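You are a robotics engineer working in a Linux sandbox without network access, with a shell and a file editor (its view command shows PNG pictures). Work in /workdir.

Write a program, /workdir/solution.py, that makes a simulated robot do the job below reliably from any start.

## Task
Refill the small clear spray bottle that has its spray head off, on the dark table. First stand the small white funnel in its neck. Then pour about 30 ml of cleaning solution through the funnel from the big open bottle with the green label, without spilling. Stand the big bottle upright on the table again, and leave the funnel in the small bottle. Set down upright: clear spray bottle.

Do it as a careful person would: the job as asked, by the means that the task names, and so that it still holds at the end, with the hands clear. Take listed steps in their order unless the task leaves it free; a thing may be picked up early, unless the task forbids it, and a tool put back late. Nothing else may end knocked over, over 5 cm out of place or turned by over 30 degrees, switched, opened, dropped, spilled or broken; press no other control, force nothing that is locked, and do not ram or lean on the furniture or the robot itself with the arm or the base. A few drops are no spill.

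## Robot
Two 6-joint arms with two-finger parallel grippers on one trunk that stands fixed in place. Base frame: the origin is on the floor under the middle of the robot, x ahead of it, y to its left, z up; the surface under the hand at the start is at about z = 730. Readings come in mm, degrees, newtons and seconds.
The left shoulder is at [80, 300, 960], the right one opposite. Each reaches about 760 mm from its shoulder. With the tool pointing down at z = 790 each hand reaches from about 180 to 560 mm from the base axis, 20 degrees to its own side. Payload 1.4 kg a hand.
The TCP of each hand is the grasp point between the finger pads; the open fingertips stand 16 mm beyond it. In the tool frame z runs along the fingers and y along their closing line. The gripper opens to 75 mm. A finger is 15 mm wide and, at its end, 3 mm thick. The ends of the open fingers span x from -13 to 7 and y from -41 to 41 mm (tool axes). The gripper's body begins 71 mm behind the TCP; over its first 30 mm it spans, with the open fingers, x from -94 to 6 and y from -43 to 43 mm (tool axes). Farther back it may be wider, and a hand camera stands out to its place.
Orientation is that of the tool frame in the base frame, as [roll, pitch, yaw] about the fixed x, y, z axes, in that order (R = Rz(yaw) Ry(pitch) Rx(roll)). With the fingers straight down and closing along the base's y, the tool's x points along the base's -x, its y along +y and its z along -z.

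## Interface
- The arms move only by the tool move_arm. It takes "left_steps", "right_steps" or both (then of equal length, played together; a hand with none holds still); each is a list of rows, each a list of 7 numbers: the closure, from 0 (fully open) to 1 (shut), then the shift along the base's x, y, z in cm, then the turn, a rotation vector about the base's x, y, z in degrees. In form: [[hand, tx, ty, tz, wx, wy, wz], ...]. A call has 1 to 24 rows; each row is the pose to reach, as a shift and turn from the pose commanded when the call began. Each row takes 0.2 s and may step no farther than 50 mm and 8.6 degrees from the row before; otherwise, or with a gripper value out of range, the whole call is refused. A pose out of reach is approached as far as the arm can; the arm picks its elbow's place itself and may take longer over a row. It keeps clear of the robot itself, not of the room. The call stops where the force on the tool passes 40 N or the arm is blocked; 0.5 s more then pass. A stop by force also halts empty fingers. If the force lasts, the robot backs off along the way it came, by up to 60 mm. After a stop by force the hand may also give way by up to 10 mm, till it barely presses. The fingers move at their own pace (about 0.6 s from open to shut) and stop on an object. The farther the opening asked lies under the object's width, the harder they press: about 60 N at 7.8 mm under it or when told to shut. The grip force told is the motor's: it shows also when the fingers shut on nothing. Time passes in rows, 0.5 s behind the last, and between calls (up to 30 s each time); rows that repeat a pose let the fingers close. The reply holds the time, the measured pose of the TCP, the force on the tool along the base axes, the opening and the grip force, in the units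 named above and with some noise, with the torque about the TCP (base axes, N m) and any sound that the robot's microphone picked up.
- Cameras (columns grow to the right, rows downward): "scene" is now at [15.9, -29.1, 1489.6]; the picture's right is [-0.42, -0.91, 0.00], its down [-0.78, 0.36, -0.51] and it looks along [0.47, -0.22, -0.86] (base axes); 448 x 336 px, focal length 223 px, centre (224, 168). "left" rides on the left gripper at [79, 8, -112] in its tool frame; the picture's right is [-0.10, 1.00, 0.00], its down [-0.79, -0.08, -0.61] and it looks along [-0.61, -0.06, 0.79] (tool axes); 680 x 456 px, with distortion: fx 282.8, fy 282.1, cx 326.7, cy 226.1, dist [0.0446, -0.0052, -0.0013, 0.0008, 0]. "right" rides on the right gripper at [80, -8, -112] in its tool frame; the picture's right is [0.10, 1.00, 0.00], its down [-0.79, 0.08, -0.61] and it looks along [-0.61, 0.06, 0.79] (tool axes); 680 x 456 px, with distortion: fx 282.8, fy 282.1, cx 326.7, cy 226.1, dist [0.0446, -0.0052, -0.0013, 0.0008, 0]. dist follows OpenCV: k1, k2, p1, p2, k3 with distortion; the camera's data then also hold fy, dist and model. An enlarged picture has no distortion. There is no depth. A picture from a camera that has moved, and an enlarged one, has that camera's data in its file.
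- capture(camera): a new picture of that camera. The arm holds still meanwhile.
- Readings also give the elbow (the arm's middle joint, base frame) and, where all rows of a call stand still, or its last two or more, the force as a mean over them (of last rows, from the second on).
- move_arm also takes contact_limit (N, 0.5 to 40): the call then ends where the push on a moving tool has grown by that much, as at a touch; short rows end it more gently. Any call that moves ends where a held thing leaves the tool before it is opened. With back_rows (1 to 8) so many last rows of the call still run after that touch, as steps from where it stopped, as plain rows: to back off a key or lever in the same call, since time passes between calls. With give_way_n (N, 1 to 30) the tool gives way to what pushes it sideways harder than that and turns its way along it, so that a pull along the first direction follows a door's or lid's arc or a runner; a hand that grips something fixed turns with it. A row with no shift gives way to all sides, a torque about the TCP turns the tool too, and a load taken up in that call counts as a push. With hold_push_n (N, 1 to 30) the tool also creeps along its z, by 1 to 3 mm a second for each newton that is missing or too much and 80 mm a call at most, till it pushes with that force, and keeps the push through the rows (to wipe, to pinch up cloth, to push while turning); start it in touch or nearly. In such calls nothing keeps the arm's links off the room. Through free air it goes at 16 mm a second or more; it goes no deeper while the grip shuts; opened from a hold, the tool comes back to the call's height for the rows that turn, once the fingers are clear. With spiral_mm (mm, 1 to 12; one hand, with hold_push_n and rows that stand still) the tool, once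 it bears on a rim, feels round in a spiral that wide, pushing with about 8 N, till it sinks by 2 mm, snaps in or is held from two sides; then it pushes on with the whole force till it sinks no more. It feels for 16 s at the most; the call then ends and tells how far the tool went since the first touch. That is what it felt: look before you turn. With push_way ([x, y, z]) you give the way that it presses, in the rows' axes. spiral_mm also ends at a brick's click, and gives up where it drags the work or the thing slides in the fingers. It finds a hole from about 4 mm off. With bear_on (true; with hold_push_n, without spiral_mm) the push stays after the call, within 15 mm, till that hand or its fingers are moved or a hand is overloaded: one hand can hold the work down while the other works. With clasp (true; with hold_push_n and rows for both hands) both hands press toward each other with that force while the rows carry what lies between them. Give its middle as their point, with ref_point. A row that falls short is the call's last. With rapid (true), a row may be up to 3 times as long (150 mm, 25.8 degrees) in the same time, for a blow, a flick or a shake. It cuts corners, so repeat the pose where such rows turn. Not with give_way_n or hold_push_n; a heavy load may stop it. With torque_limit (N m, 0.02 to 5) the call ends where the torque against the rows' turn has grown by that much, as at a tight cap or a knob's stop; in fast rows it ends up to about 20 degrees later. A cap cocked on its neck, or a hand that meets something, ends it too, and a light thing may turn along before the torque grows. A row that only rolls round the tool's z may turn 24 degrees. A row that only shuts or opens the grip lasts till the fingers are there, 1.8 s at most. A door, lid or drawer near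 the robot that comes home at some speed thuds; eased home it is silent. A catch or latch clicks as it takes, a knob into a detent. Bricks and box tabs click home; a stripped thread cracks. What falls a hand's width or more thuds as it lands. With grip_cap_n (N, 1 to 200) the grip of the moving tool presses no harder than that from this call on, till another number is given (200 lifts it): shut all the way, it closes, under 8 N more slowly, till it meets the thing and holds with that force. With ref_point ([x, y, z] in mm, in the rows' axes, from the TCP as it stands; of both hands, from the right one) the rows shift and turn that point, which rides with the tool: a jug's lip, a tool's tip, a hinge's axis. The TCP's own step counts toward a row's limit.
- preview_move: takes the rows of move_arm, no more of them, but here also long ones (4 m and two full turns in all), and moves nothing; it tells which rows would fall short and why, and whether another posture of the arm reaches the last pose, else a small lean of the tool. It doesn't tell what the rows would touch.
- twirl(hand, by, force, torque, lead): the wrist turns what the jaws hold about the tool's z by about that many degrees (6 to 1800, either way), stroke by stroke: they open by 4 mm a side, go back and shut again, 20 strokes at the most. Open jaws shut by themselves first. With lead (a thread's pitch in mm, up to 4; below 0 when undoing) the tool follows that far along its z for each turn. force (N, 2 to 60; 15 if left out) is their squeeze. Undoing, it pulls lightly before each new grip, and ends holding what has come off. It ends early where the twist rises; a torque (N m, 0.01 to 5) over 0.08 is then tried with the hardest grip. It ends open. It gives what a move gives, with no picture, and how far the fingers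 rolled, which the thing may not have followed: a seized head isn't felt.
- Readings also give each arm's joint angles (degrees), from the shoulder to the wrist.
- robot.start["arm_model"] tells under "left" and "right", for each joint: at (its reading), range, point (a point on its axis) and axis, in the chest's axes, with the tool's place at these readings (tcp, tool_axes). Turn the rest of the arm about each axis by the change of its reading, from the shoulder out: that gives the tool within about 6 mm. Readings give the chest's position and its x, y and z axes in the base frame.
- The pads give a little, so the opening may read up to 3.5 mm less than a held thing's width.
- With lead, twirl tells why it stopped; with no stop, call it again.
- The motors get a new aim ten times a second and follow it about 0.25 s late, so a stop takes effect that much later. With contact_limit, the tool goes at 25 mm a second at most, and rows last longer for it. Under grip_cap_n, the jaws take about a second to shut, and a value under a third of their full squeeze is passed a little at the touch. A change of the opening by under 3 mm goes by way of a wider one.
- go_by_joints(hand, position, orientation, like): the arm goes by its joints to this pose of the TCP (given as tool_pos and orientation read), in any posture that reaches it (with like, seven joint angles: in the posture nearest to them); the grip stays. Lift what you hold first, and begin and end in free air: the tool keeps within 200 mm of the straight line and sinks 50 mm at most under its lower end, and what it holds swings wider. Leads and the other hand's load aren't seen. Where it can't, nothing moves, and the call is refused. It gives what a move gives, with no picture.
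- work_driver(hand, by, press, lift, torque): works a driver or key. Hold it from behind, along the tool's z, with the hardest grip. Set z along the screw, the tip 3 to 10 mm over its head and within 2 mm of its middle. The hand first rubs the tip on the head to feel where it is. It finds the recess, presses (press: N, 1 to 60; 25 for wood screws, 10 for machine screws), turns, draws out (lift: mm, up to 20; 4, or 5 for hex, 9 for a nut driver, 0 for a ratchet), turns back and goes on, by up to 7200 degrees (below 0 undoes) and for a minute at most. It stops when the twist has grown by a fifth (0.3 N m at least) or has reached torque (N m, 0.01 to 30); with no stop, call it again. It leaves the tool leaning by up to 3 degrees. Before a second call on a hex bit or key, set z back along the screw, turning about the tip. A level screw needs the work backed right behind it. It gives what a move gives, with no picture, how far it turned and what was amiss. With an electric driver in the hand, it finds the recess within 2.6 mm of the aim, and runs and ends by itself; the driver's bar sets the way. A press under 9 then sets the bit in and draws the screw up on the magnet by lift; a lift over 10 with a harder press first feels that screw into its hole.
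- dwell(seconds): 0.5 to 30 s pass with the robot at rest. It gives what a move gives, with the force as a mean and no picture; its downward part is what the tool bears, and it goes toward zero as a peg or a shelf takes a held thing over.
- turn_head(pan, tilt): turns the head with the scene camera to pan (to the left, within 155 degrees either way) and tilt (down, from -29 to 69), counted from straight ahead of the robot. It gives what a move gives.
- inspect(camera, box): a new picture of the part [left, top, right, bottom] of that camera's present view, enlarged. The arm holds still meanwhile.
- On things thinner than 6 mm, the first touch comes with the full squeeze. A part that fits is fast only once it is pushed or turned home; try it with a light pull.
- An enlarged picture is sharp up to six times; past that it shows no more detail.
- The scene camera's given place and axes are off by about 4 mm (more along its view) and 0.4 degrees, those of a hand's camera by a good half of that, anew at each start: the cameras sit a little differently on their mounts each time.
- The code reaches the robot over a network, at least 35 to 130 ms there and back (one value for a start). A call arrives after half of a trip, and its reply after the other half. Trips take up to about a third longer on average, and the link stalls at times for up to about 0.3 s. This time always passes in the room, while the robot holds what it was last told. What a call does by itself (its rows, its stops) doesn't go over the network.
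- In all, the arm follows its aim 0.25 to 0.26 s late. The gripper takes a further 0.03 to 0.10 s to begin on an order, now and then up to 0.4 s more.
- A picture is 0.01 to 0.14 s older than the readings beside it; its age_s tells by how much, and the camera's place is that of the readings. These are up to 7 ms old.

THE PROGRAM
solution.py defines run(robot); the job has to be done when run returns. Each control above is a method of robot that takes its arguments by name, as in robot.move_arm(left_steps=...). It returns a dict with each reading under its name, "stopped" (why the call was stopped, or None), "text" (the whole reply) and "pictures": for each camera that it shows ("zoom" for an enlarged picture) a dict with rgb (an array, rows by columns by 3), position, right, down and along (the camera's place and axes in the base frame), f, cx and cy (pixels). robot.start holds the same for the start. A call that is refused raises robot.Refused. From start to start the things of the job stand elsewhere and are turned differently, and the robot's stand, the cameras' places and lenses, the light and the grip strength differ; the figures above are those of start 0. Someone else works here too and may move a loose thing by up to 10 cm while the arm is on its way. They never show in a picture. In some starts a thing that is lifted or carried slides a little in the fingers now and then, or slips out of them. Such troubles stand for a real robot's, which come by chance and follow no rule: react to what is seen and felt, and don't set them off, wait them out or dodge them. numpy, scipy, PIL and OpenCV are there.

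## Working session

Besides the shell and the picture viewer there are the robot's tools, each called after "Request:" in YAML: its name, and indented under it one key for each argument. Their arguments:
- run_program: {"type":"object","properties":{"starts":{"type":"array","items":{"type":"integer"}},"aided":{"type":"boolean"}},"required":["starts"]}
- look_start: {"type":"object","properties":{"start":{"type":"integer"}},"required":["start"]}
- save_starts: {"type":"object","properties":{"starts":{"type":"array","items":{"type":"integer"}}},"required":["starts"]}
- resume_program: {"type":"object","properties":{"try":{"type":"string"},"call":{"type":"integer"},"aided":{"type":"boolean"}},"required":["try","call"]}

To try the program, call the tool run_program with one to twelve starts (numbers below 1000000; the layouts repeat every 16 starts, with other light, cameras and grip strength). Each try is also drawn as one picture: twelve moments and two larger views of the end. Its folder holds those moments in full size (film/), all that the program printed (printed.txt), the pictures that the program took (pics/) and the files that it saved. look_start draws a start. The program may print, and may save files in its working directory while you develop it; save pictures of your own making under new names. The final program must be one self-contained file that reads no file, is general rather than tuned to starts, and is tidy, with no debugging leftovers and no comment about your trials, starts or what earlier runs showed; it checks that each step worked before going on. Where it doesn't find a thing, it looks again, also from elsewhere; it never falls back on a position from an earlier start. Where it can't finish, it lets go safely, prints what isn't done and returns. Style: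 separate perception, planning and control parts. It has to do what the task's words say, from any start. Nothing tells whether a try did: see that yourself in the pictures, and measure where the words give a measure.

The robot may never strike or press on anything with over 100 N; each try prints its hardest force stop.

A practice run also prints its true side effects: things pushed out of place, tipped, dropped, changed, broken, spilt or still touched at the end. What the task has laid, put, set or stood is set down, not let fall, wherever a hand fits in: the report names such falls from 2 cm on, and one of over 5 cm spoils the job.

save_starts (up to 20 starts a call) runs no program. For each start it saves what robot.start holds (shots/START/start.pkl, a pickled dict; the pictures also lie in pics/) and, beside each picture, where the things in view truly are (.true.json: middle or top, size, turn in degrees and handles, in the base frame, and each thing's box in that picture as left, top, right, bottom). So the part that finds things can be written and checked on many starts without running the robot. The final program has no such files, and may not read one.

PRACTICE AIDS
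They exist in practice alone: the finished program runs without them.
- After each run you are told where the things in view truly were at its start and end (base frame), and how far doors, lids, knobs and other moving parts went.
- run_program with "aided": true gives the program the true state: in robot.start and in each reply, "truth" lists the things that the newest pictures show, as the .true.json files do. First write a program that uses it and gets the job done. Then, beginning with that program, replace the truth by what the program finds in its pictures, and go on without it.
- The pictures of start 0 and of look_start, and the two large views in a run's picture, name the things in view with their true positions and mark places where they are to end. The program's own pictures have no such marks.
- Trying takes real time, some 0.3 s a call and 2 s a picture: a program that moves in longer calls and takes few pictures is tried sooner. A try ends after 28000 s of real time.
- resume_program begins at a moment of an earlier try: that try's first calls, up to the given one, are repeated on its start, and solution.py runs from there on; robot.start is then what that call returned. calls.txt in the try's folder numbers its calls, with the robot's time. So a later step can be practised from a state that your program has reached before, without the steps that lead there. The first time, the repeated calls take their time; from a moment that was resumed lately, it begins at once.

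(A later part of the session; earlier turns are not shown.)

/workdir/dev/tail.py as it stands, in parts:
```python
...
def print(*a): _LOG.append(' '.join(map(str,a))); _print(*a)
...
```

```bash
cd /workdir; cat src/e_plan.py
```

```text
YAWS = np.arange(-180, 180, 15)
OTHER = {"left": "right", "right": "left"}


def park_posture(arm, pitch=60):
    """The hand high and drawn back, out of the head's view of the table."""
    pose = Pose(np.array([225.0, 295.0 if arm.side == "left" else -295.0, 1090.0]), tool_axes(0, 60))
    return arm.solve([pose.turned([0, pitch - 60, 0], pose.out([-44, 0, -165]))])[0][0]


def upright_frame(place, height=0.0):
    """A frame at a height on a thing, its z along the thing's axis."""
    rest = turn([0, 180 * place.upturned, 0])
    return Pose(place.at(height), turn(turn_between(rest @ UP, place.axis)) @ rest)


def opening_round(width):
    return min(1.15 * width + 15, FULL_OPENING)


def path_score(space, path, level_axis):
    """How good a path of joint angles is: roomy, short, and with a tool's level_axis well above level."""
    p, R = space.arm.chain(path)[:2]
    leeways, rises = space.arm.leeway(path), np.ones(1) if level_axis is None else (R @ level_axis)[:, 2]
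    if leeways.min() < min(*leeways[[0, -1]], 12) - 2 or rises.min() < min(np.cos(np.radians(68)), rises[0] - 0.02):
        return -np.inf
    gaps, run = space.gap(path), np.r_[0, np.cumsum(np.linalg.norm(np.diff(p, axis=0), axis=1))]
    wanted = np.minimum(np.minimum(gaps[0] + 0.15 * run, gaps[-1] + 0.15 * (run[-1] - run)), ROOMY + 10)
    return np.min(gaps - wanted) - 0.01 * run[-1] if gaps.min() > min(*gaps[[0, -1]] - 3, 10) else -np.inf


def route(space, start, goal, level_axis=None):
    """A clear path of joint angles to a goal posture, or None. Detours are tried only where the plain ways fail."""
    def by_way_of(postures, up, down):
        stations = [up[-1], *postures, down[-1]]
        return np.vstack([up, *map(joint_line, stations, stations[1:]), down[::-1]])

    arm = space.arm
    first, last = arm.poses([start, goal])
    lifts = [(straight(arm, [first, first.shifted(early * UP)], start), straight(arm, [last, last.shifted(late * UP)], goal))
             for early, late in ((0, 0), (60, 60), (0, 70), (70, 0), (130, 130))]
    lifts = [(up, down) for up, down in lifts if up is not None and down is not None]
    plain = [straight(arm, [first, last], start)] + [by_way_of(hub, *lift) for lift in lifts for hub in ([], [park_posture(arm)])]
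    asides = (start + goal) / 2 + np.random.default_rng(0).uniform(-1, 1, (40, 6)) * (25, 30, 30, 35, 25, 30)
    for paths in (plain, (by_way_of([aside], *lift) for aside in asides for lift in lifts[:2])):
        scored = [(path_score(space, path, level_axis), path) for path in paths if path is not None and np.abs(path[-1] - goal).max() < 1]
        score, path = max(scored, key=lambda pair: pair[0], default=(-np.inf, None))
        if score > -np.inf:
            return path
    return None


def way_out(space, pose):
    """A pose a little back or up from one among the things, where the hand has most room; or None."""
    ways = [UP] if space.held is not None else [-pose.R[:, 2], unit(UP - pose.R[:, 2]), UP]
    for distances in ((45, 65), (25, 35)):
        courses = [[pose.shifted(distance * way) for distance in distances] for way in ways]
        room = space.rate(courses)[0]
        if room.max() > -50:
            return courses[np.argmax(room)][-1]
    return None


def sight_gap(scene, eye, place, heights):
    """How clear the view of a thing is, in front of it and behind it, where the dark table should be."""
    targets = np.array([place.at(height) for height in heights])
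    ends = eye + (targets - eye) * ((eye[2] - TABLE_Z) / np.maximum(eye[2] - targets[:, 2:], 10))
    front = gap_to_things(scene.things, np.linspace(eye, targets, 24)).min() - 20
    behind = min(gap_to_things(scene.things, np.linspace(targets, ends, 12)).min() - 20, depth_inside(scene.table, ends[:, :2]).min() - 20)
    if len(scene.litter):
        behind = min(behind, 0.5 * (cKDTree(scene.litter).query(np.linspace(targets, ends, 12)[6:, :, :2])[0].min() - 28))
    return min(front, 0) + 0.25 * np.clip(behind, -30, 0)


def backed(pose, back, rise):
    """A tool's pose, drawn back along the fingers and raised."""
    return pose.shifted(rise * UP - back * pose.R[:, 2])


def tool_yaw(pose):
    return yaw_of(pose.R[:, 1]) - 90


@dataclass
class Grip:
    """How a hand takes a thing: its heading and pitch as if the thing stood, the height on the thing and the place on the pads."""
    yaw: float
    pitch: float
    height: float
    pad: tuple

    def pose(self, place, back=0.0, rise=0.0):
        """The tool's pose on the thing, or backed off from it."""
        frame = upright_frame(place, self.height)
        R = frame.R @ tool_axes(self.yaw, self.pitch)
        return backed(Pose(frame.p - R @ self.pad, R), back, rise)

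    def held(self):
        return standing((0, 0)).into(self.pose(standing((0, 0))))


def held_axes(held):
    """The axes of a held thing in the tool's frame: ahead, along the fingers' closing line, and its own."""
    ahead = unit(np.cross([0, 1, 0], held.axis))
    return np.c_[ahead, np.cross(held.axis, ahead), held.axis]


def carrying_pose(held, place, yaw):
    """The pose of a tool that heads along yaw and has a held thing at a place."""
    R = upright_frame(place).R @ turn(yaw * UP) @ held_axes(held).T
    return Pose(place.foot - R @ held.foot, R)


@dataclass
class Choice:
    """A rated way to do a step, with the postures of its course."""
    score: float
    how: object
    postures: np.ndarray

    @property
    def posture(self):
        return self.postures[0]


def ranked(space, options, courses, liking):
    """The options whose courses leave room enough, the best first."""
    choices = [Choice(min(gap, ROOMY) + liking(option) - 8 * space.failures(course), option, postures)
               for option, course, gap, postures in zip(options, courses, *space.rate(courses)) if gap > space.least_gap]
    return sorted(choices, key=lambda choice: -choice.score)


def pair_score(first, second):
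    return min(first.score, second.score) + 0.2 * (first.score + second.score)


def swing(arm, place, yaw):
    """By how much a heading differs from the way that the arm points to a place."""
    return abs((yaw - yaw_of(place.foot - arm.base) + 180) % 360 - 180)


def looking_pose(eye, target, yaw, dip, distance, over):
    """The tool's pose whose camera looks at a target along yaw and dip, with the fingers steeper by over."""
    R = tool_axes(yaw, dip + over)
    return Pose(target - distance * tool_axes(yaw, dip)[:, 2] - R @ eye, R)


def plan_vantage(spaces, eyes, spot):
    """(side, choice) for a free hand to look down on a spot of the table, best not from the head's side; or None."""
    views = [(yaw, dip) for yaw in YAWS for dip in (55, 65, 78)]
    plans = [(side, choice) for side, space in spaces.items() if space.held is None
             for choice in ranked(space, views, [[looking_pose(eyes[side], spot, *view, 400, 27)] for view in views],
                                  lambda view: 0.1 * min(angle_between(heading(view[0]), spot * [1, 1, 0]), 70) - 0.1 * view[1])]
    return max(plans, key=lambda plan: plan[1].score, default=None)


# ---- The funnel ----

FUNNEL_APPROACH = ((80.0, 40.0), (30.0, 27.0), (10.0, 13.0), (0.0, 0.0))  # back along the fingers, and up
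SEATING_PITCHES = (70, 62, 80, 55, 48, 40)  # with steeper ones the funnel would hide the neck from the hand's camera
LEAST_SCORE = 5.0  # of a pick with which the funnel goes straight to the spray bottle
TIPPING = 80.0  # a funnel that is tipped so far from its mouth has its middle as high as before


def rim_grips(funnel, pitches):
    """Grips on two opposite points of the rim."""
    if funnel.upright:
        return [Grip(yaw, pitch, 57.0 if pitch < 90 else 61.0, (-4, 0, 0)) for pitch in pitches for yaw in YAWS]
    return [] if funnel.upturned else side_grips(funnel, pitches, 57.0, (-4, 0, 5))


def spout_grips(funnel):
    """Grips that take little room, but serve only to move the funnel."""
    if funnel.upturned:
        return [Grip(yaw, pitch - 180, 11.0, (-1, 0, 8)) for pitch in (36, 45, 54, 126, 134) for yaw in YAWS]
    return [] if funnel.upright else side_grips(funnel, range(-30, 210, 10), 15.0, (-1, 0, 10))


def side_grips(funnel, pitches, height, pad):
    """Grips from above on a funnel that lies on its side."""
    return [Grip(yaw_of(funnel.axis) + roll, pitch, height, pad)
            for pitch in pitches for roll in np.arange(-21, 22, 7) + (0 if pitch < 90 else 180)]


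def plan_funnel_pick(space, eye, grips):
    """Rates some grips that are all equally wide."""
    if not grips:
        return []
    scene, funnel = space.scene.without(FUNNEL), space.scene.place_of(FUNNEL)
    courses = [[grip.pose(funnel, *step) for step in FUNNEL_APPROACH] for grip in grips]
    hand = hand_balls(opening_round(FUNNEL.width(grips[0].height)))
    return ranked(replace(space, scene=scene, hand=hand), grips, courses, lambda grip: (
        sight_gap(scene, grip.pose(funnel).out(eye), funnel, (10, 57))
        - 0.04 * swing(space.arm, funnel, tool_yaw(grip.pose(funnel)))))


def plan_funnel_seating(space, eye, held):
    """Headings from which a held funnel goes into the neck while the hand's camera sees its spout.

    Each course begins so far back that the camera sees the spray bottle down to its foot.
    """
    forward, _, upward = held_axes(held)[2]
    if forward < 0.05 or upward > -0.4:
        return []
    scene, small = space.scene.without(FUNNEL, SMALL), space.scene.place_of(SMALL)
    stations = ((SMALL.height + 33, max(SMALL.radius + (eye[0] - 6 - 190 * forward) / upward, 0)), (SMALL.height + 33, 0), (SEAT, 0))
    courses = {yaw: [carrying_pose(held, Place(small.at(height) - back * heading(yaw), small.axis), yaw)
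                     for height, back in stations] for yaw in YAWS}
    return ranked(replace(space, scene=scene), YAWS, list(courses.values()), lambda yaw: (
        min(sight_gap(scene, pose.out(eye), small, (10, 50, 94)) for pose in courses[yaw][:2]) - 0.04 * swing(space.arm, small, yaw)))


def plan_seating(spaces, eyes):
    """(side, pick, seating) to bring the funnel straight to the spray bottle, or None."""
    plans = [(side, replace(pick, score=pick.score - 0.25 * abs(pitch - 68)), seating)
             for side, space in spaces.items() for pitch in SEATING_PITCHES
             for pick in plan_funnel_pick(space, eyes[side], rim_grips(space.scene.place_of(FUNNEL), [pitch]))[:1]
             for seating in plan_funnel_seating(space, eyes[side], pick.how.held())[:1] if pick.score > LEAST_SCORE]
    return max(plans, key=lambda plan: pair_score(*plan[1:]), default=None)


def moved(place, shift, rotation):
    """A thing's place after a turn about its middle, and a shift."""
    axis = turn(rotation) @ place.axis
    return Place(place.at(30) + shift - 30 * axis, axis)


def funnel_turns(funnel, pose):
    """Turns with which a funnel, gripped in a pose, may be put down. One on its mouth is tipped past its balance."""
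    if funnel.upright:
        return [np.zeros(3)]
    tips = (-TIPPING, TIPPING) if funnel.upturned else (0,)
    return [turn_vector(turn(yaw * UP) @ turn(tip * pose.R[:, 1])) for tip in tips for yaw in YAWS[::2]]


def plan_funnel_shift(spaces, eyes):
    """(side, pick, move) to put a funnel that is hard to get at in a better place first, or None.

    A move's way is a shift and a turn; its posture is that above the new place.
    """
    funnel, scene = spaces["left"].scene.place_of(FUNNEL), spaces["left"].scene.without(FUNNEL)
    picks = [(side, pick) for grips in (rim_grips(funnel, range(-30, 210, 10)), spout_grips(funnel))
             for side, space in spaces.items() for pick in plan_funnel_pick(space, eyes[side], grips)[:3]]
    middle = funnel.at(30) * [1, 1, 0]
    spots = [np.array([x, y, 0.0]) for x in range(270, 500, 55) for y in range(-275, 300, 55)]
    spots = [spot for spot in spots if depth_inside(scene.table, spot[:2]) > 90 and is_free(scene, spot, 75)]
    spots = sorted(spots, key=lambda spot: np.linalg.norm(spot - middle) + np.linalg.norm(spot[:2] - scene.place_of(SMALL).foot[:2]) / 3)
    for side, pick in sorted(picks, key=lambda pair: -pair[1].score):
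        pose = pick.how.pose(funnel)
        turned = [(rotation, pose.turned(rotation, funnel.at(30))) for rotation in funnel_turns(funnel, pose)]
        moves = [(spot - middle, rotation) for spot in spots[:24] for rotation, _ in turned]
        courses = [[end.shifted(spot - middle + rise * UP) for rise in (60, 5)] for spot in spots[:24] for _, end in turned]
        space = replace(spaces[side], scene=scene, held=thing_balls(FUNNEL, pick.how.held()))
        plans = []
        for move in ranked(space, moves, courses, lambda move: -np.linalg.norm(move, axis=1) @ (0.03, 0.02))[:60]:
            then = scene.including(FUNNEL, at_rest(moved(funnel, *move.how)))
            seating = plan_seating({name: replace(other, scene=then) for name, other in spaces.items()}, eyes)
            plans += [(move.score + pair_score(*seating[1:]), move)] if seating else []
            if len(plans) > 3:
                break
        if plans:
            return side, pick, max(plans, key=lambda plan: plan[0])[1]
    return None


def is_free(scene, spot, radius):
    """Whether the table is bare within a radius of a spot."""
    point = np.array([[spot[0], spot[1], TABLE_Z]])
    return gap_to_things(scene.things, point)[0] > radius and np.all(np.linalg.norm(scene.litter - spot[:2], axis=1) > radius - 15)


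# ---- The big bottle ----

BIG_HOLDS = ((25, 78), (33, 74), (18, 88), (25, 100), (33, 100), (25, 110), (17, 108), (10, 110))  # pitch and height
BIG_APPROACH = ((60.0, 55.0), (55.0, 20.0), (22.0, 8.0), (0.0, 0.0))
BIG_LIFT = ((0.0, 25.0), (15.0, 70.0), (55.0, 120.0))
LIP_RADIUS = 10.4


def big_scout(grip, place):
    """A pose above the bottle's height from which the hand's camera sees all of it."""
    return Pose(place.at(175) - 150 * heading(grip.yaw), tool_axes(grip.yaw, 46))


def plan_big_pick(space):
    scene, big = space.scene.without(BIG), space.scene.place_of(BIG)
    grips = [Grip(yaw, pitch, height, (-3, 0, 0)) for pitch, height in BIG_HOLDS for yaw in np.arange(-180, 180, 5)]
    grips = [grip for grip in grips if swing(space.arm, big, grip.yaw) < 90]
    courses = [[big_scout(grip, big)] + [grip.pose(big, *step) for step in BIG_APPROACH + BIG_LIFT] for grip in grips]
    return ranked(replace(space, scene=scene), grips, courses, lambda grip: (
        -0.3 * abs(grip.pitch - 27) - 0.3 * max(grip.height - 80, 0) - 0.05 * swing(space.arm, big, grip.yaw)))


def plan_standing(space, held, place, yaw):
    """Moves (shift, turn) from the bottle's old place and the hand's old heading with which it can be stood down.

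    The bottle may have turned in the fingers, so the old place may be out of reach.
    """
    inset = min(depth_inside(space.scene.table, place.foot[:2]) - 1, 60)
    shifts = [np.zeros(3)] + [distance * heading(way) for distance in (12, 25, 40, 70, 110, 160) for way in YAWS[::2]]
    moves = [(shift, by * UP) for shift in shifts for by in (0, -12, 12, -24, 24)
             if depth_inside(space.scene.table, (place.foot + shift)[:2]) > inset]
    poses = [carrying_pose(held, Place(place.foot + shift, UP), yaw + rotation[2]) for shift, rotation in moves]
    courses = [[backed(pose, *step) for step in BIG_LIFT[::-1]] + [pose] for pose in poses]
    return ranked(replace(space, hand=hand_balls(FULL_OPENING), least_gap=space.least_gap - 4), moves, courses,
                  lambda move: -np.linalg.norm(move, axis=1) @ (0.8, 0.5))


@dataclass
class Pour:
    """The way that the bottle tips, and by how much that differs from the heading of the hand on it."""
    yaw: float
    skew: float

    TILTS = (55, 65, 74, 80, 88)
    HEIGHTS = (80, 57, 44, 37, 31)  # of the lip over the funnel's rim
    BEYOND = (-20, -5, 6, 8, 7)  # of the lip past the funnel's middle, as the first thin stream curls back under the lip

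    def pose(self, held, rim, tilt, shift=(0, 0, 0)):
        """The tool's pose for a tilt; rim is the funnel's upright frame, shift is (onward, left, up)."""
        in_tool = held_axes(held) @ turn(self.skew * UP)
        way = rim.R @ turn(self.yaw * UP)
        R = way @ turn([0, tilt, 0]) @ in_tool.T
        lip = np.array([np.interp(tilt, self.TILTS, self.BEYOND), 0, np.interp(tilt, self.TILTS, self.HEIGHTS)])
        return Pose(rim.p + way @ (lip + shift) - R @ (held.at(BIG.height) + LIP_RADIUS * in_tool[:, 0]), R)

    def peek(self, held, rim):
        """A pose near the pour from which the hand's camera sees past the bottle to the funnel."""
        return self.pose(held, rim, 60, (32, 1.3 * self.skew - 112 * np.sign(self.skew), 20))

    def entry(self, held, rim):
        """The poses from the peek on to a tilt at which nothing runs out yet."""
        return [self.pose(held, rim, 64, (0, 0, 25)), self.pose(held, rim, 70)]

    def course(self, held, rim):
        return [self.peek(held, rim)] + self.entry(held, rim) + [self.pose(held, rim, tilt) for tilt in (78, 87)]


def plan_pours(space, eye, held):
    ready = space.scene.place_of(READY)
    rim = upright_frame(ready, READY.height)
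    pours = [Pour(yaw, skew) for skew in (-45, -37, -28, -15, 15, 28, 37, 45) for yaw in YAWS]
    return ranked(space, pours, [pour.course(held, rim) for pour in pours], lambda pour: (
        0.5 * sight_gap(space.scene.without(READY), pour.peek(held, rim).out(eye), ready, (10, 60)) - 0.1 * abs(abs(pour.skew) - 30)))


def plan_lookout(space, eye, load):
    """Poses from which the free hand's camera sees the liquid rise; load holds the big bottle's balls."""
    scene, ready = space.scene, space.scene.place_of(READY)
    middle = ready.at(40)
    views = [(yaw, dip, distance, over) for yaw in YAWS for dip in (20, 28, 36) for distance in (270, 340, 420, 520) for over in (20, 32)]
    eyes = np.array([middle - distance * tool_axes(yaw, dip)[:, 2] for yaw, dip, distance, _ in views])
    lines = np.linspace(eyes[:, None], [ready.at(height) for height in (5, 40, 75)], 24)
    free = gap_to_balls(np.vstack([load, space.other_arm]), lines).min((0, 2)) - 22
    near = np.linalg.norm(eyes - space.arm.base, axis=1) < 720
    options = [(looking_pose(eye, middle, yaw, dip, distance, over), 0.5 * min(gap, 12) - 0.02 * distance - 0.4 * dip - 0.1 * over)
               for (yaw, dip, distance, over), gap, in_reach in zip(views, free, near) if in_reach and gap > 0]
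    space = replace(space, hand=space.hand + [0, 0, 0, 10])
    choices = ranked(space, options, [[option[0]] for option in options],
                     lambda option: option[1] + 15 + sight_gap(scene.without(READY), option[0].out(eye), ready, (10, 50)))
    return [choice for choice in choices if space.gap(choice.posture[None])[0] > 18]


def carrying(space, held):
    return replace(space, scene=space.scene.without(BIG), hand=hand_balls(2 * BIG.radius), held=thing_balls(BIG, held), target=READY)


def plan_filling(spaces, eyes):
    """(side, pick, pour, the other hand's lookout) with a clear way between them, or None."""
    plans = []
    for side, space in spaces.items():
        picks = {(pick.how.pitch, pick.how.height): pick for pick in plan_big_pick(space)[::-1]}
        for pick in picks.values():
            held = pick.how.held()
            plans += [(side, pick, pour) for pour in plan_pours(carrying(space, held), eyes[side], held)[:4]]
    for side, pick, pour in sorted(plans, key=lambda plan: -pair_score(*plan[1:]))[:10]:
        space, held, watcher = spaces[side], pick.how.held(), spaces[OTHER[side]]
        load = np.vstack([thing_balls(BIG, held.out_of(pose)) for pose in space.arm.poses(pour.postures[2:])])
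        taking, pouring = (space.arm.body(choice.postures, space.hand) for choice in (pick, pour))
        lookouts = plan_lookout(replace(watcher, other_arm=np.vstack([pouring, load])), eyes[OTHER[side]], load)
        lookouts = [lookout for lookout in lookouts if replace(watcher, other_arm=taking).gap(lookout.postures)[0] > 18]
        for lookout in lookouts[:9:2]:
            watched = replace(space, other_arm=watcher.arm.body(lookout.posture, watcher.hand))
            if route(watched, park_posture(space.arm), pick.posture) is not None and route(
                    replace(carrying(watched, held), target=None), pick.postures[-1], pour.posture, held.axis) is not None:
                return side, pick, pour, lookout
    return None
```

```bash
cd /workdir; cat dev/t50.py dev/t64.py; python3 dev/t64.py '03[5-9]*' '04[034]*' 2>&1 | tail -80; ls runs | tail -20
```

```text
# table round the spray bottle after the pour (holder's look on the way back, or the head's last survey)
exec(open('/workdir/dev/vis.py').read())
ims=[]
for d in [d for a in sys.argv[1:] for d in sorted(glob.glob('/workdir/runs/'+a))]:
    if not os.path.exists(d+'/log.pkl'): continue
    L=pickle.load(open(d+'/log.pkl','rb'))
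    if not any(' level ' in l for l in open(d+'/log.txt')): continue
    c=[f for f in L['fits'] if f['shape']==READY.name and L['views'][f['view']]['cam']=='scene' and f['match']>0.55]
    if not c: continue
    last=c[-1]['view']; f=max([f for f in c if f['view']==last],key=lambda f:f['match']); v=getview(L,last); v.hidden[:]=0
    u=v.project(f['foot']+20*UP).astype(int); r=int(95*v.scale(f['foot']))
    im=np.pad(np.clip(v.rgb[:,:,::-1]*1.5,0,255).astype('u1'),((r,r),(r,r),(0,0)))[u[1]:u[1]+2*r,u[0]:u[0]+2*r]
    im=cv2.resize(im,(360,360),interpolation=cv2.INTER_CUBIC); cv2.putText(im,os.path.basename(d),(3,20),0,0.7,(0,255,255),2); ims.append(im)
mont(ims,5,360)
# true lip against the funnel's rim, and what the program believed, at the look before the flow begins
exec(open('/workdir/dev/vis.py').read())
import re
for d in [d for a in sys.argv[1:] for d in sorted(glob.glob('/workdir/runs/'+a))]:
    if not os.path.exists(d+'/log.pkl'): continue
    L=pickle.load(open(d+'/log.pkl','rb')); T=open(d+'/log.txt').read().split('\n')
    lv=[i for i,l in enumerate(T) if ' level ' in l]
    if not lv: continue
    k=next((i for i in lv if float(T[i].split()[5])>3),None)
    if k is None: continue
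    out=[]
    plan=[l for l in T[:k] if ' plan ' in l and 'Pour' in l][-1]; yaw,skew=map(float,re.search(r'Pour\(yaw=\(?(-?\d+)\)?, skew=(-?\d+)',plan).groups())
    side=re.search(r"\['(\w+)'",plan).group(1); grip=re.search(r'pitch=(\d+), height=(\d+)',plan).groups()
    rl=[l for l in T[:k] if ' rim [' in l][-1]; nums=lambda s:np.array(s.split(),float)
    rim,lean=[nums(x) for x in re.findall(r'\[([-\d. ]+)\]',rl)[:2]]
    way=heading(yaw); left=np.cross(UP,way)
    for i in (lv[max(lv.index(k)-1,0)],):
        f=L['fits'][int(T[i].split()[2][1:])-1]; tr=f['truth']; B=tr['solution bottle']; F=tr['small white funnel']
        ax=f['axis']; w=unit(ax*[1,1,0]); t=np.radians(B['tilt']); c=np.array(B['centre'])-np.array(F['centre'])-30*UP
        lip=c+78*(np.sin(t)*w+np.cos(t)*UP)+10.4*(np.cos(t)*w-np.sin(t)*UP)
        down=unit(np.cross(ax,np.cross(ax,UP))); bel=f['foot']+156*ax+10.4*down-rim
        cb=f['foot']+78*ax-rim
        print('%s %5s yaw%4d skew%4d p%s h%3s tilt %d | true ahead %5.1f up %5.1f | believed ahead %5.1f up %5.1f | centre err ahead %5.1f left %5.1f up %5.1f | lean %s'%(d[-12:],side,yaw,skew,*grip,B['tilt'],lip@way,lip[2],bel@way,bel[2],(c-cb)@way,(c-cb)@left,(c-cb)[2],lean))
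035_start102 right yaw -75 skew -15 p33 h 74 tilt 79 | true ahead  -3.4 up  30.7 | believed ahead  -7.5 up  34.1 | centre err ahead   3.8 left   2.5 up  -0.0 | lean [0.4 1.3]
035_start105 right yaw -45 skew -15 p25 h 78 tilt 80 | true ahead  -7.0 up  40.3 | believed ahead  -8.5 up  32.3 | centre err ahead   1.2 left   6.7 up  12.7 | lean [-5.1 -1.8]
035_start107 right yaw -60 skew -45 p25 h100 tilt 79 | true ahead  -5.6 up  33.7 | believed ahead  -6.8 up  32.9 | centre err ahead   1.3 left   2.8 up   0.5 | lean [-1.7 -1. ]
035_start108  left yaw  15 skew  28 p25 h 78 tilt 80 | true ahead  -3.4 up  28.3 | believed ahead  -5.8 up  31.2 | centre err ahead   2.5 left   0.6 up  -4.2 | lean [ 1.6 -2.1]
035_start111 right yaw-105 skew -15 p25 h100 tilt 80 | true ahead -10.9 up  30.3 | believed ahead  -4.3 up  29.3 | centre err ahead  -6.5 left  -0.7 up  -2.7 | lean [-2.9 -1.4]
/035_start97 right yaw -90 skew -15 p25 h100 tilt 79 | true ahead  -5.4 up  32.7 | believed ahead  -4.9 up  31.4 | centre err ahead  -0.4 left  -0.6 up  -2.8 | lean [-0.4 -1.3]
/035_start98 right yaw -75 skew -28 p18 h 88 tilt 79 | true ahead  -0.0 up  33.7 | believed ahead  -7.4 up  30.8 | centre err ahead   7.3 left  -1.5 up   4.3 | lean [2.4 2.8]
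/035_start99  left yaw   0 skew  28 p25 h 78 tilt 80 | true ahead  -7.4 up  30.3 | believed ahead  -7.4 up  33.0 | centre err ahead  -0.1 left  -3.4 up  -2.3 | lean [1.1 4.1]
036_start116 right yaw -45 skew -28 p18 h 88 tilt 78 | true ahead  -7.1 up  34.0 | believed ahead  -7.7 up  33.5 | centre err ahead   0.6 left   0.3 up   0.0 | lean [0.5 0.3]
036_start123 right yaw -60 skew -45 p25 h100 tilt 80 | true ahead  -7.0 up  34.3 | believed ahead  -7.2 up  33.1 | centre err ahead   0.2 left   2.2 up   2.0 | lean [-2.2 -0.9]
037_start117 right yaw  15 skew  28 p25 h 78 tilt 79 | true ahead  -5.8 up  30.7 | believed ahead  -7.8 up  34.6 | centre err ahead   1.9 left   1.7 up  -2.2 | lean [0.  0.3]
037_start124  left yaw  15 skew  28 p25 h 78 tilt 79 | true ahead -22.3 up  36.7 | believed ahead  -6.3 up  29.4 | centre err ahead -15.9 left   1.4 up  -0.1 | lean [ 1. -2.]
038_start128 right yaw -60 skew -15 p33 h 74 tilt 79 | true ahead   2.2 up  36.7 | believed ahead  -0.8 up  39.7 | centre err ahead   2.9 left   4.8 up  -2.2 | lean [-1.7 -1.7]
038_start129 right yaw -90 skew -15 p25 h100 tilt 80 | true ahead  -0.4 up  34.3 | believed ahead   2.7 up  35.1 | centre err ahead  -3.0 left  -1.1 up  -3.4 | lean [-0.4 -1.3]
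038_start130 right yaw -45 skew -15 p17 h108 tilt 80 | true ahead   5.8 up  35.3 | believed ahead   0.2 up  34.5 | centre err ahead   5.7 left   1.2 up  -1.8 | lean [2.2 0.9]
038_start131 right yaw -15 skew -28 p25 h 78 tilt 80 | true ahead  -1.8 up  31.3 | believed ahead   1.8 up  34.7 | centre err ahead  -3.6 left  -5.3 up  -6.8 | lean [2.9 1.1]
038_start132 right yaw -45 skew -15 p17 h108 tilt 79 | true ahead  -2.1 up  36.7 | believed ahead  -0.0 up  35.7 | centre err ahead  -2.0 left   1.5 up   0.3 | lean [-0.1  0.3]
038_start133 right yaw -30 skew -28 p25 h 78 tilt 80 | true ahead  -3.9 up  32.3 | believed ahead   0.1 up  34.9 | centre err ahead  -3.9 left   1.4 up  -3.4 | lean [ 0.6 -0.4]
038_start134 right yaw  90 skew  15 p33 h 74 tilt 78 | true ahead  -5.5 up  33.0 | believed ahead   3.3 up  41.2 | centre err ahead  -8.9 left   3.7 up  -7.4 | lean [0.8 2.6]
038_start135 right yaw -15 skew -15 p33 h 74 tilt 79 | true ahead  -2.8 up  40.7 | believed ahead  -2.5 up  38.1 | centre err ahead  -0.6 left   6.8 up   5.9 | lean [-1.9 -2.2]
039_start136 right yaw -15 skew -15 p33 h 74 tilt 79 | true ahead  -3.1 up  32.7 | believed ahead   1.5 up  36.9 | centre err ahead  -4.5 left  -4.5 up  -7.6 | lean [3.1 1.2]
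039_start137 right yaw -45 skew -15 p25 h 78 tilt 80 | true ahead   0.8 up  43.3 | believed ahead  -3.5 up  36.4 | centre err ahead   4.0 left   8.2 up  11.9 | lean [-4.8 -1.5]
039_start138 right yaw -75 skew -28 p25 h 78 tilt 79 | true ahead  -2.5 up  39.7 | believed ahead  -0.7 up  38.0 | centre err ahead  -2.0 left  -2.6 up   4.5 | lean [1.5 2.3]
039_start139 right yaw  75 skew  45 p25 h100 tilt 80 | true ahead  -2.2 up  36.3 | believed ahead  -1.0 up  35.8 | centre err ahead  -1.2 left   0.2 up   1.2 | lean [-0.4  0.2]
039_start140  left yaw  15 skew  28 p25 h 78 tilt 79 | true ahead   0.9 up  35.7 | believed ahead   0.5 up  35.6 | centre err ahead   0.6 left   0.8 up  -2.4 | lean [ 1.5 -1.7]
039_start141 right yaw -30 skew -28 p25 h 78 tilt 79 | true ahead  -0.5 up  36.7 | believed ahead  -2.8 up  38.0 | centre err ahead   1.9 left   3.4 up   3.4 | lean [-2.4  0.6]
039_start142 right yaw -30 skew -28 p25 h 78 tilt 79 | true ahead  -4.2 up  32.7 | believed ahead   0.7 up  37.5 | centre err ahead  -4.7 left  -2.8 up  -7.1 | lean [ 2.  -1.3]
039_start143 right yaw-105 skew -15 p25 h100 tilt 80 | true ahead  -5.8 up  34.3 | believed ahead   0.3 up  34.7 | centre err ahead  -6.0 left  -0.9 up  -2.6 | lean [-2.2 -0.9]
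040_start144 right yaw -60 skew -15 p33 h 74 tilt 79 | true ahead   8.4 up  36.7 | believed ahead   7.9 up  38.1 | centre err ahead   0.5 left   4.0 up  -2.3 | lean [-1.3 -1.7]
040_start145 right yaw  45 skew  15 p33 h 74 tilt 79 | true ahead   6.4 up  34.7 | believed ahead   7.4 up  40.1 | centre err ahead  -1.1 left  -1.2 up  -3.2 | lean [-0.4 -0. ]
040_start146 right yaw  60 skew  15 p17 h108 tilt 78 | true ahead   1.5 up  31.0 | believed ahead   8.2 up  35.9 | centre err ahead  -6.5 left   5.8 up -11.8 | lean [2.4 2.3]
040_start147  left yaw  15 skew  28 p25 h 78 tilt 79 | true ahead   6.7 up  39.7 | believed ahead   7.7 up  43.8 | centre err ahead  -1.5 left  -3.1 up   1.0 | lean [0.9 4.1]
040_start148 right yaw -45 skew -15 p17 h108 tilt 79 | true ahead   3.6 up  38.7 | believed ahead   6.2 up  35.9 | centre err ahead  -2.5 left   0.8 up   1.5 | lean [-0.2  0.4]
040_start149 right yaw -30 skew -28 p25 h 78 tilt 79 | true ahead   5.0 up  37.7 | believed ahead   9.7 up  33.4 | centre err ahead  -4.6 left   1.7 up  -0.7 | lean [ 0.7 -0.9]
040_start150 right yaw  90 skew  15 p33 h100 tilt 79 | true ahead   6.6 up  35.7 | believed ahead  11.0 up  39.0 | centre err ahead  -4.4 left   3.8 up  -5.6 | lean [0.7 2.7]
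040_start151 right yaw -15 skew -15 p33 h 74 tilt 79 | true ahead   5.0 up  38.7 | believed ahead   6.9 up  38.7 | centre err ahead  -2.1 left   4.9 up   2.5 | lean [-1.7 -2.1]
040_start155 right yaw -45 skew -45 p25 h110 tilt 80 | true ahead   6.5 up  38.3 | believed ahead   7.1 up  38.0 | centre err ahead  -0.6 left   4.8 up   0.5 | lean [-1.5 -1.1]
040_start159 right yaw-105 skew -15 p25 h100 tilt 80 | true ahead   0.8 up  37.3 | believed ahead   7.7 up  36.8 | centre err ahead  -6.8 left  -1.4 up  -2.1 | lean [-3.2 -1.3]
043_start178 right yaw -30 skew -15 p17 h108 tilt 79 | true ahead  13.1 up  37.7 | believed ahead   7.2 up  37.1 | centre err ahead   6.0 left  -0.1 up  -1.8 | lean [2.3 1.7]
043_start183 right yaw -15 skew -15 p33 h 74 tilt 79 | true ahead   5.7 up  41.7 | believed ahead   7.0 up  39.0 | centre err ahead  -1.6 left   6.5 up   5.7 | lean [-1.9 -1.8]
044_start173 right yaw -30 skew -28 p25 h 78 tilt 79 | true ahead  12.1 up  37.7 | believed ahead   5.6 up  40.7 | centre err ahead   5.9 left   3.2 up   2.3 | lean [-2.2  0.5]
044_start178 right yaw -30 skew -15 p17 h108 tilt 79 | true ahead  15.3 up  36.7 | believed ahead   7.9 up  36.2 | centre err ahead   7.5 left   0.6 up  -3.4 | lean [2.2 1.3]
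044_start179  left yaw  15 skew  28 p25 h 78 tilt 79 | true ahead   3.8 up  39.7 | believed ahead   9.4 up  39.8 | centre err ahead  -5.5 left  -2.8 up  -0.8 | lean [1.  4.2]
044_start180 right yaw -45 skew -28 p18 h 88 tilt 79 | true ahead   5.7 up  37.7 | believed ahead   6.7 up  38.0 | centre err ahead  -1.0 left  -0.1 up  -1.1 | lean [ 0.5 -0.1]
044_start183 right yaw -15 skew -15 p33 h 74 tilt 79 | true ahead   5.4 up  41.7 | believed ahead   6.0 up  37.7 | centre err ahead  -0.7 left   7.4 up   5.7 | lean [-1.8 -1.8]
044_start184 right yaw -30 skew -15 p33 h 74 tilt 80 | true ahead   6.7 up  33.3 | believed ahead   9.7 up  36.9 | centre err ahead  -2.9 left  -4.1 up  -6.4 | lean [2.9 0.7]
044_start187 right yaw -60 skew -45 p25 h110 tilt 80 | true ahead   4.8 up  37.3 | believed ahead   6.4 up  36.5 | centre err ahead  -1.6 left   4.2 up   1.1 | lean [-1.6 -0.8]
044_start190 right yaw -45 skew -28 p25 h 78 tilt 80 | true ahead   0.1 up  35.3 | believed ahead   9.6 up  38.9 | centre err ahead  -9.4 left  -3.6 up  -6.4 | lean [ 1.6 -2.1]
044_start191 right yaw-105 skew -15 p25 h100 tilt 80 | true ahead  -2.1 up  38.3 | believed ahead   9.6 up  40.6 | centre err ahead -11.7 left  -2.4 up  -2.0 | lean [-2.9 -1.4]
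042_start182
042_start183
043_start178
043_start183
044_start173
044_start178
044_start179
044_start180
044_start183
044_start184
044_start185
044_start186
044_start187
044_start188
044_start190
044_start191
045_start186
046_start186
047_start185
048_start185
```

```bash
cd /workdir; python3 dev/t50.py '038*' '039*' '040*' '043*' '044*'; python3 -c "
from PIL import Image; im=Image.open('/workdir/dev/m.png'); print(im.size)"
```

```text
(1800, 2880)
```

View /workdir/dev/m.png

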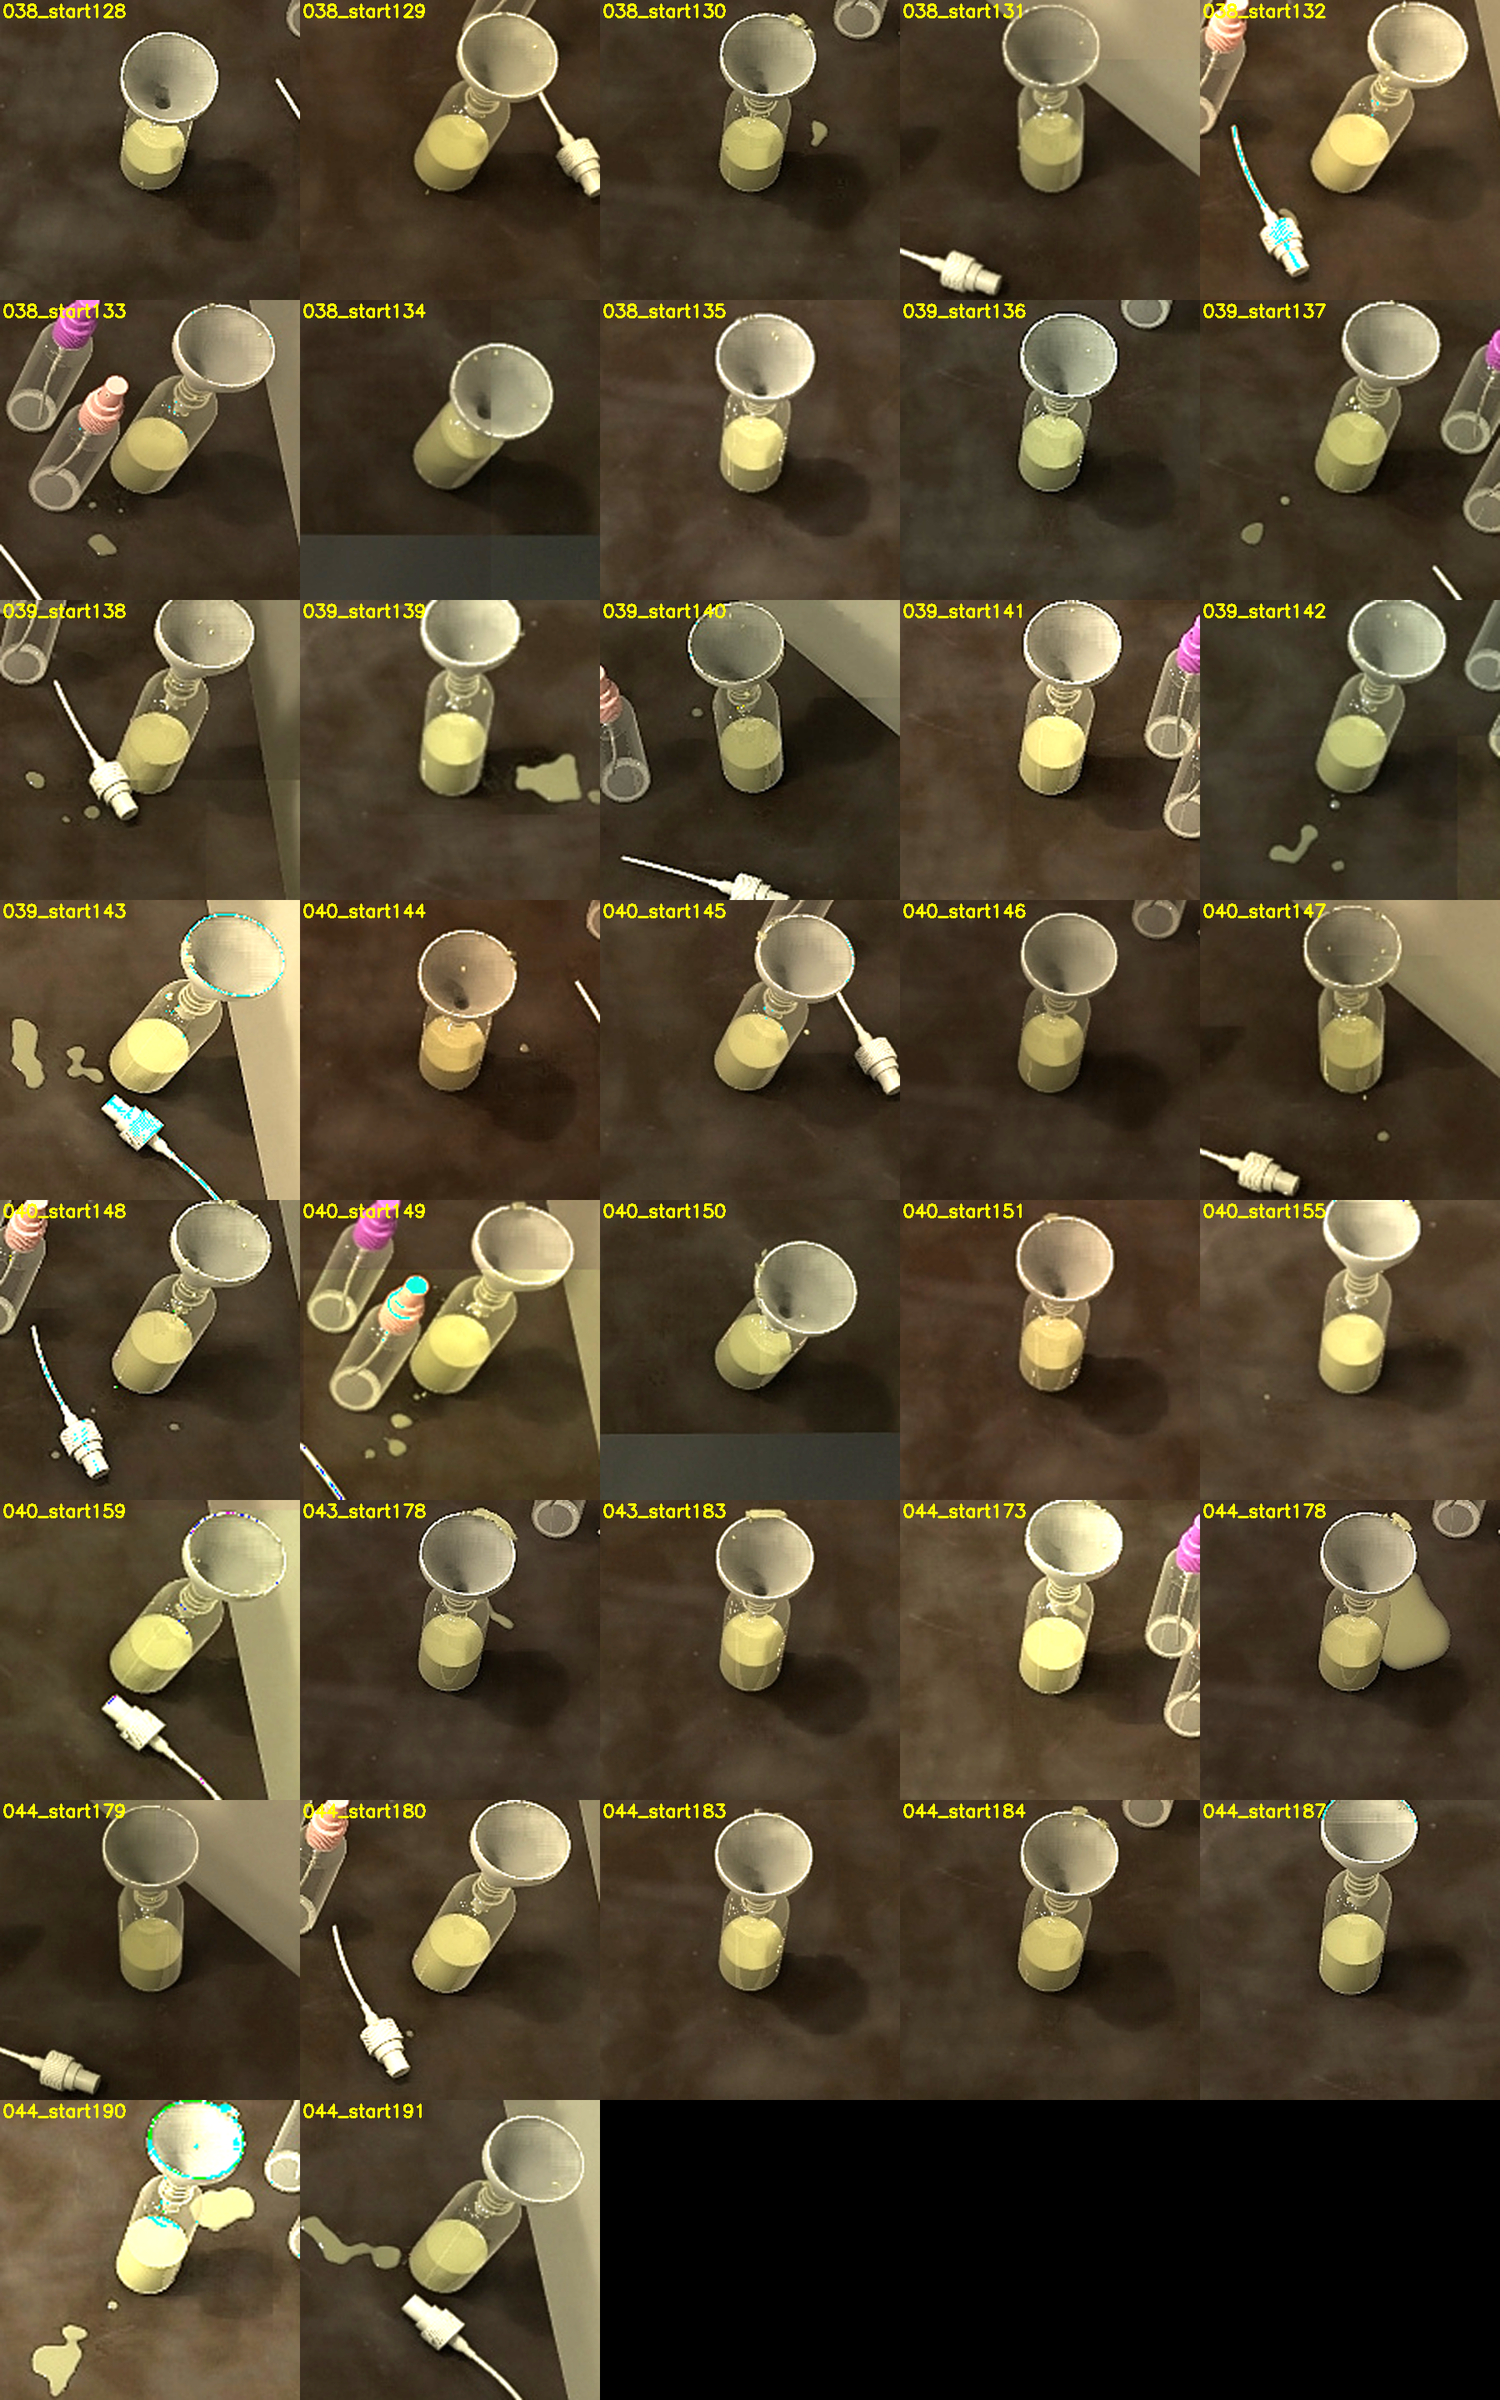

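```bash
cd /workdir; cat dev/t51.py; grep " level " runs/044_start178/log.txt | cut -c1-200; ls runs/044_start178 | head; python3 dev/t51.py 20 44:178; python3 -c "
from PIL import Image; im=Image.open('/workdir/dev/m.png'); print(im.size)"
```

```text
exec(open('/workdir/dev/vis.py').read())
ims=[]
for run in sys.argv[2:]:
    L=loadlog(run); d=glob.glob('/workdir/runs/%03d_start%s'%(int(run.split(':')[0]),run.split(':')[1]))[0]
    ls=[l.split() for l in open(d+'/log.txt') if ' level ' in l]
    k=next(i for i,l in enumerate(ls) if float(l[5])>3)
    for l in (ls[k-2:]+[ls[-1]]*9)[:int(sys.argv[1])]:
        v=getview(L,int(l[3][1:])-1); v.hidden[:]=0; im=draw(v,[],1.5)[::-1,::-1]; w=im.shape[1]
        im=np.ascontiguousarray(im[:,w//5:-w//5]); cv2.putText(im,'%s L%s %s'%(run,l[5],l[-1]),(3,20),0,0.7,(0,255,255),2); ims.append(im)
mont(ims,int(sys.argv[1]),300)
244.9 #179 f427 v67 level 0.0 B[363, -41, 889] t70
246.4 #182 f430 v69 level 0.0 B[364, -41, 890] t71
247.7 #187 f433 v73 level 0.0 B[365, -40, 890] t72
249.5 #190 f436 v75 level 0.0 B[367, -42, 889] t73
251.0 #193 f439 v77 level 0.0 B[367, -42, 890] t74
252.5 #198 f442 v81 level 0.0 B[367, -42, 889] t74
254.3 #201 f445 v83 level 0.0 B[368, -42, 889] t76
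255.8 #204 f448 v85 level 0.0 B[368, -42, 890] t77
257.4 #207 f451 v87 level 0.0 B[367, -43, 889] t78
258.9 #210 f457 v89 level 0.0 B[368, -43, 889] t79
260.3 #213 f460 v91 level 0.0 B[368, -43, 890] t79
261.8 #216 f463 v93 level 5.0 B[369, -43, 891] t80
263.4 #219 f466 v95 level 8.25 B[365, -43, 890] t81
264.9 #222 f472 v97 level 16.0 B[363, -39, 895] t82
266.3 #225 f475 v99 level 20.0 B[360, -39, 892] t83
267.7 #228 f481 v101 level 25.75 B[362, -37, 893] t83
269.1 #231 f484 v103 level 30.25 B[361, -38, 893] t83
274.5 #234 f484 v104 level 34.25 B[369, -41, 894] t74
calls.txt
film
film.png
log.pkl
log.txt
pics
printed.txt
solution.py
(6000, 334)
```

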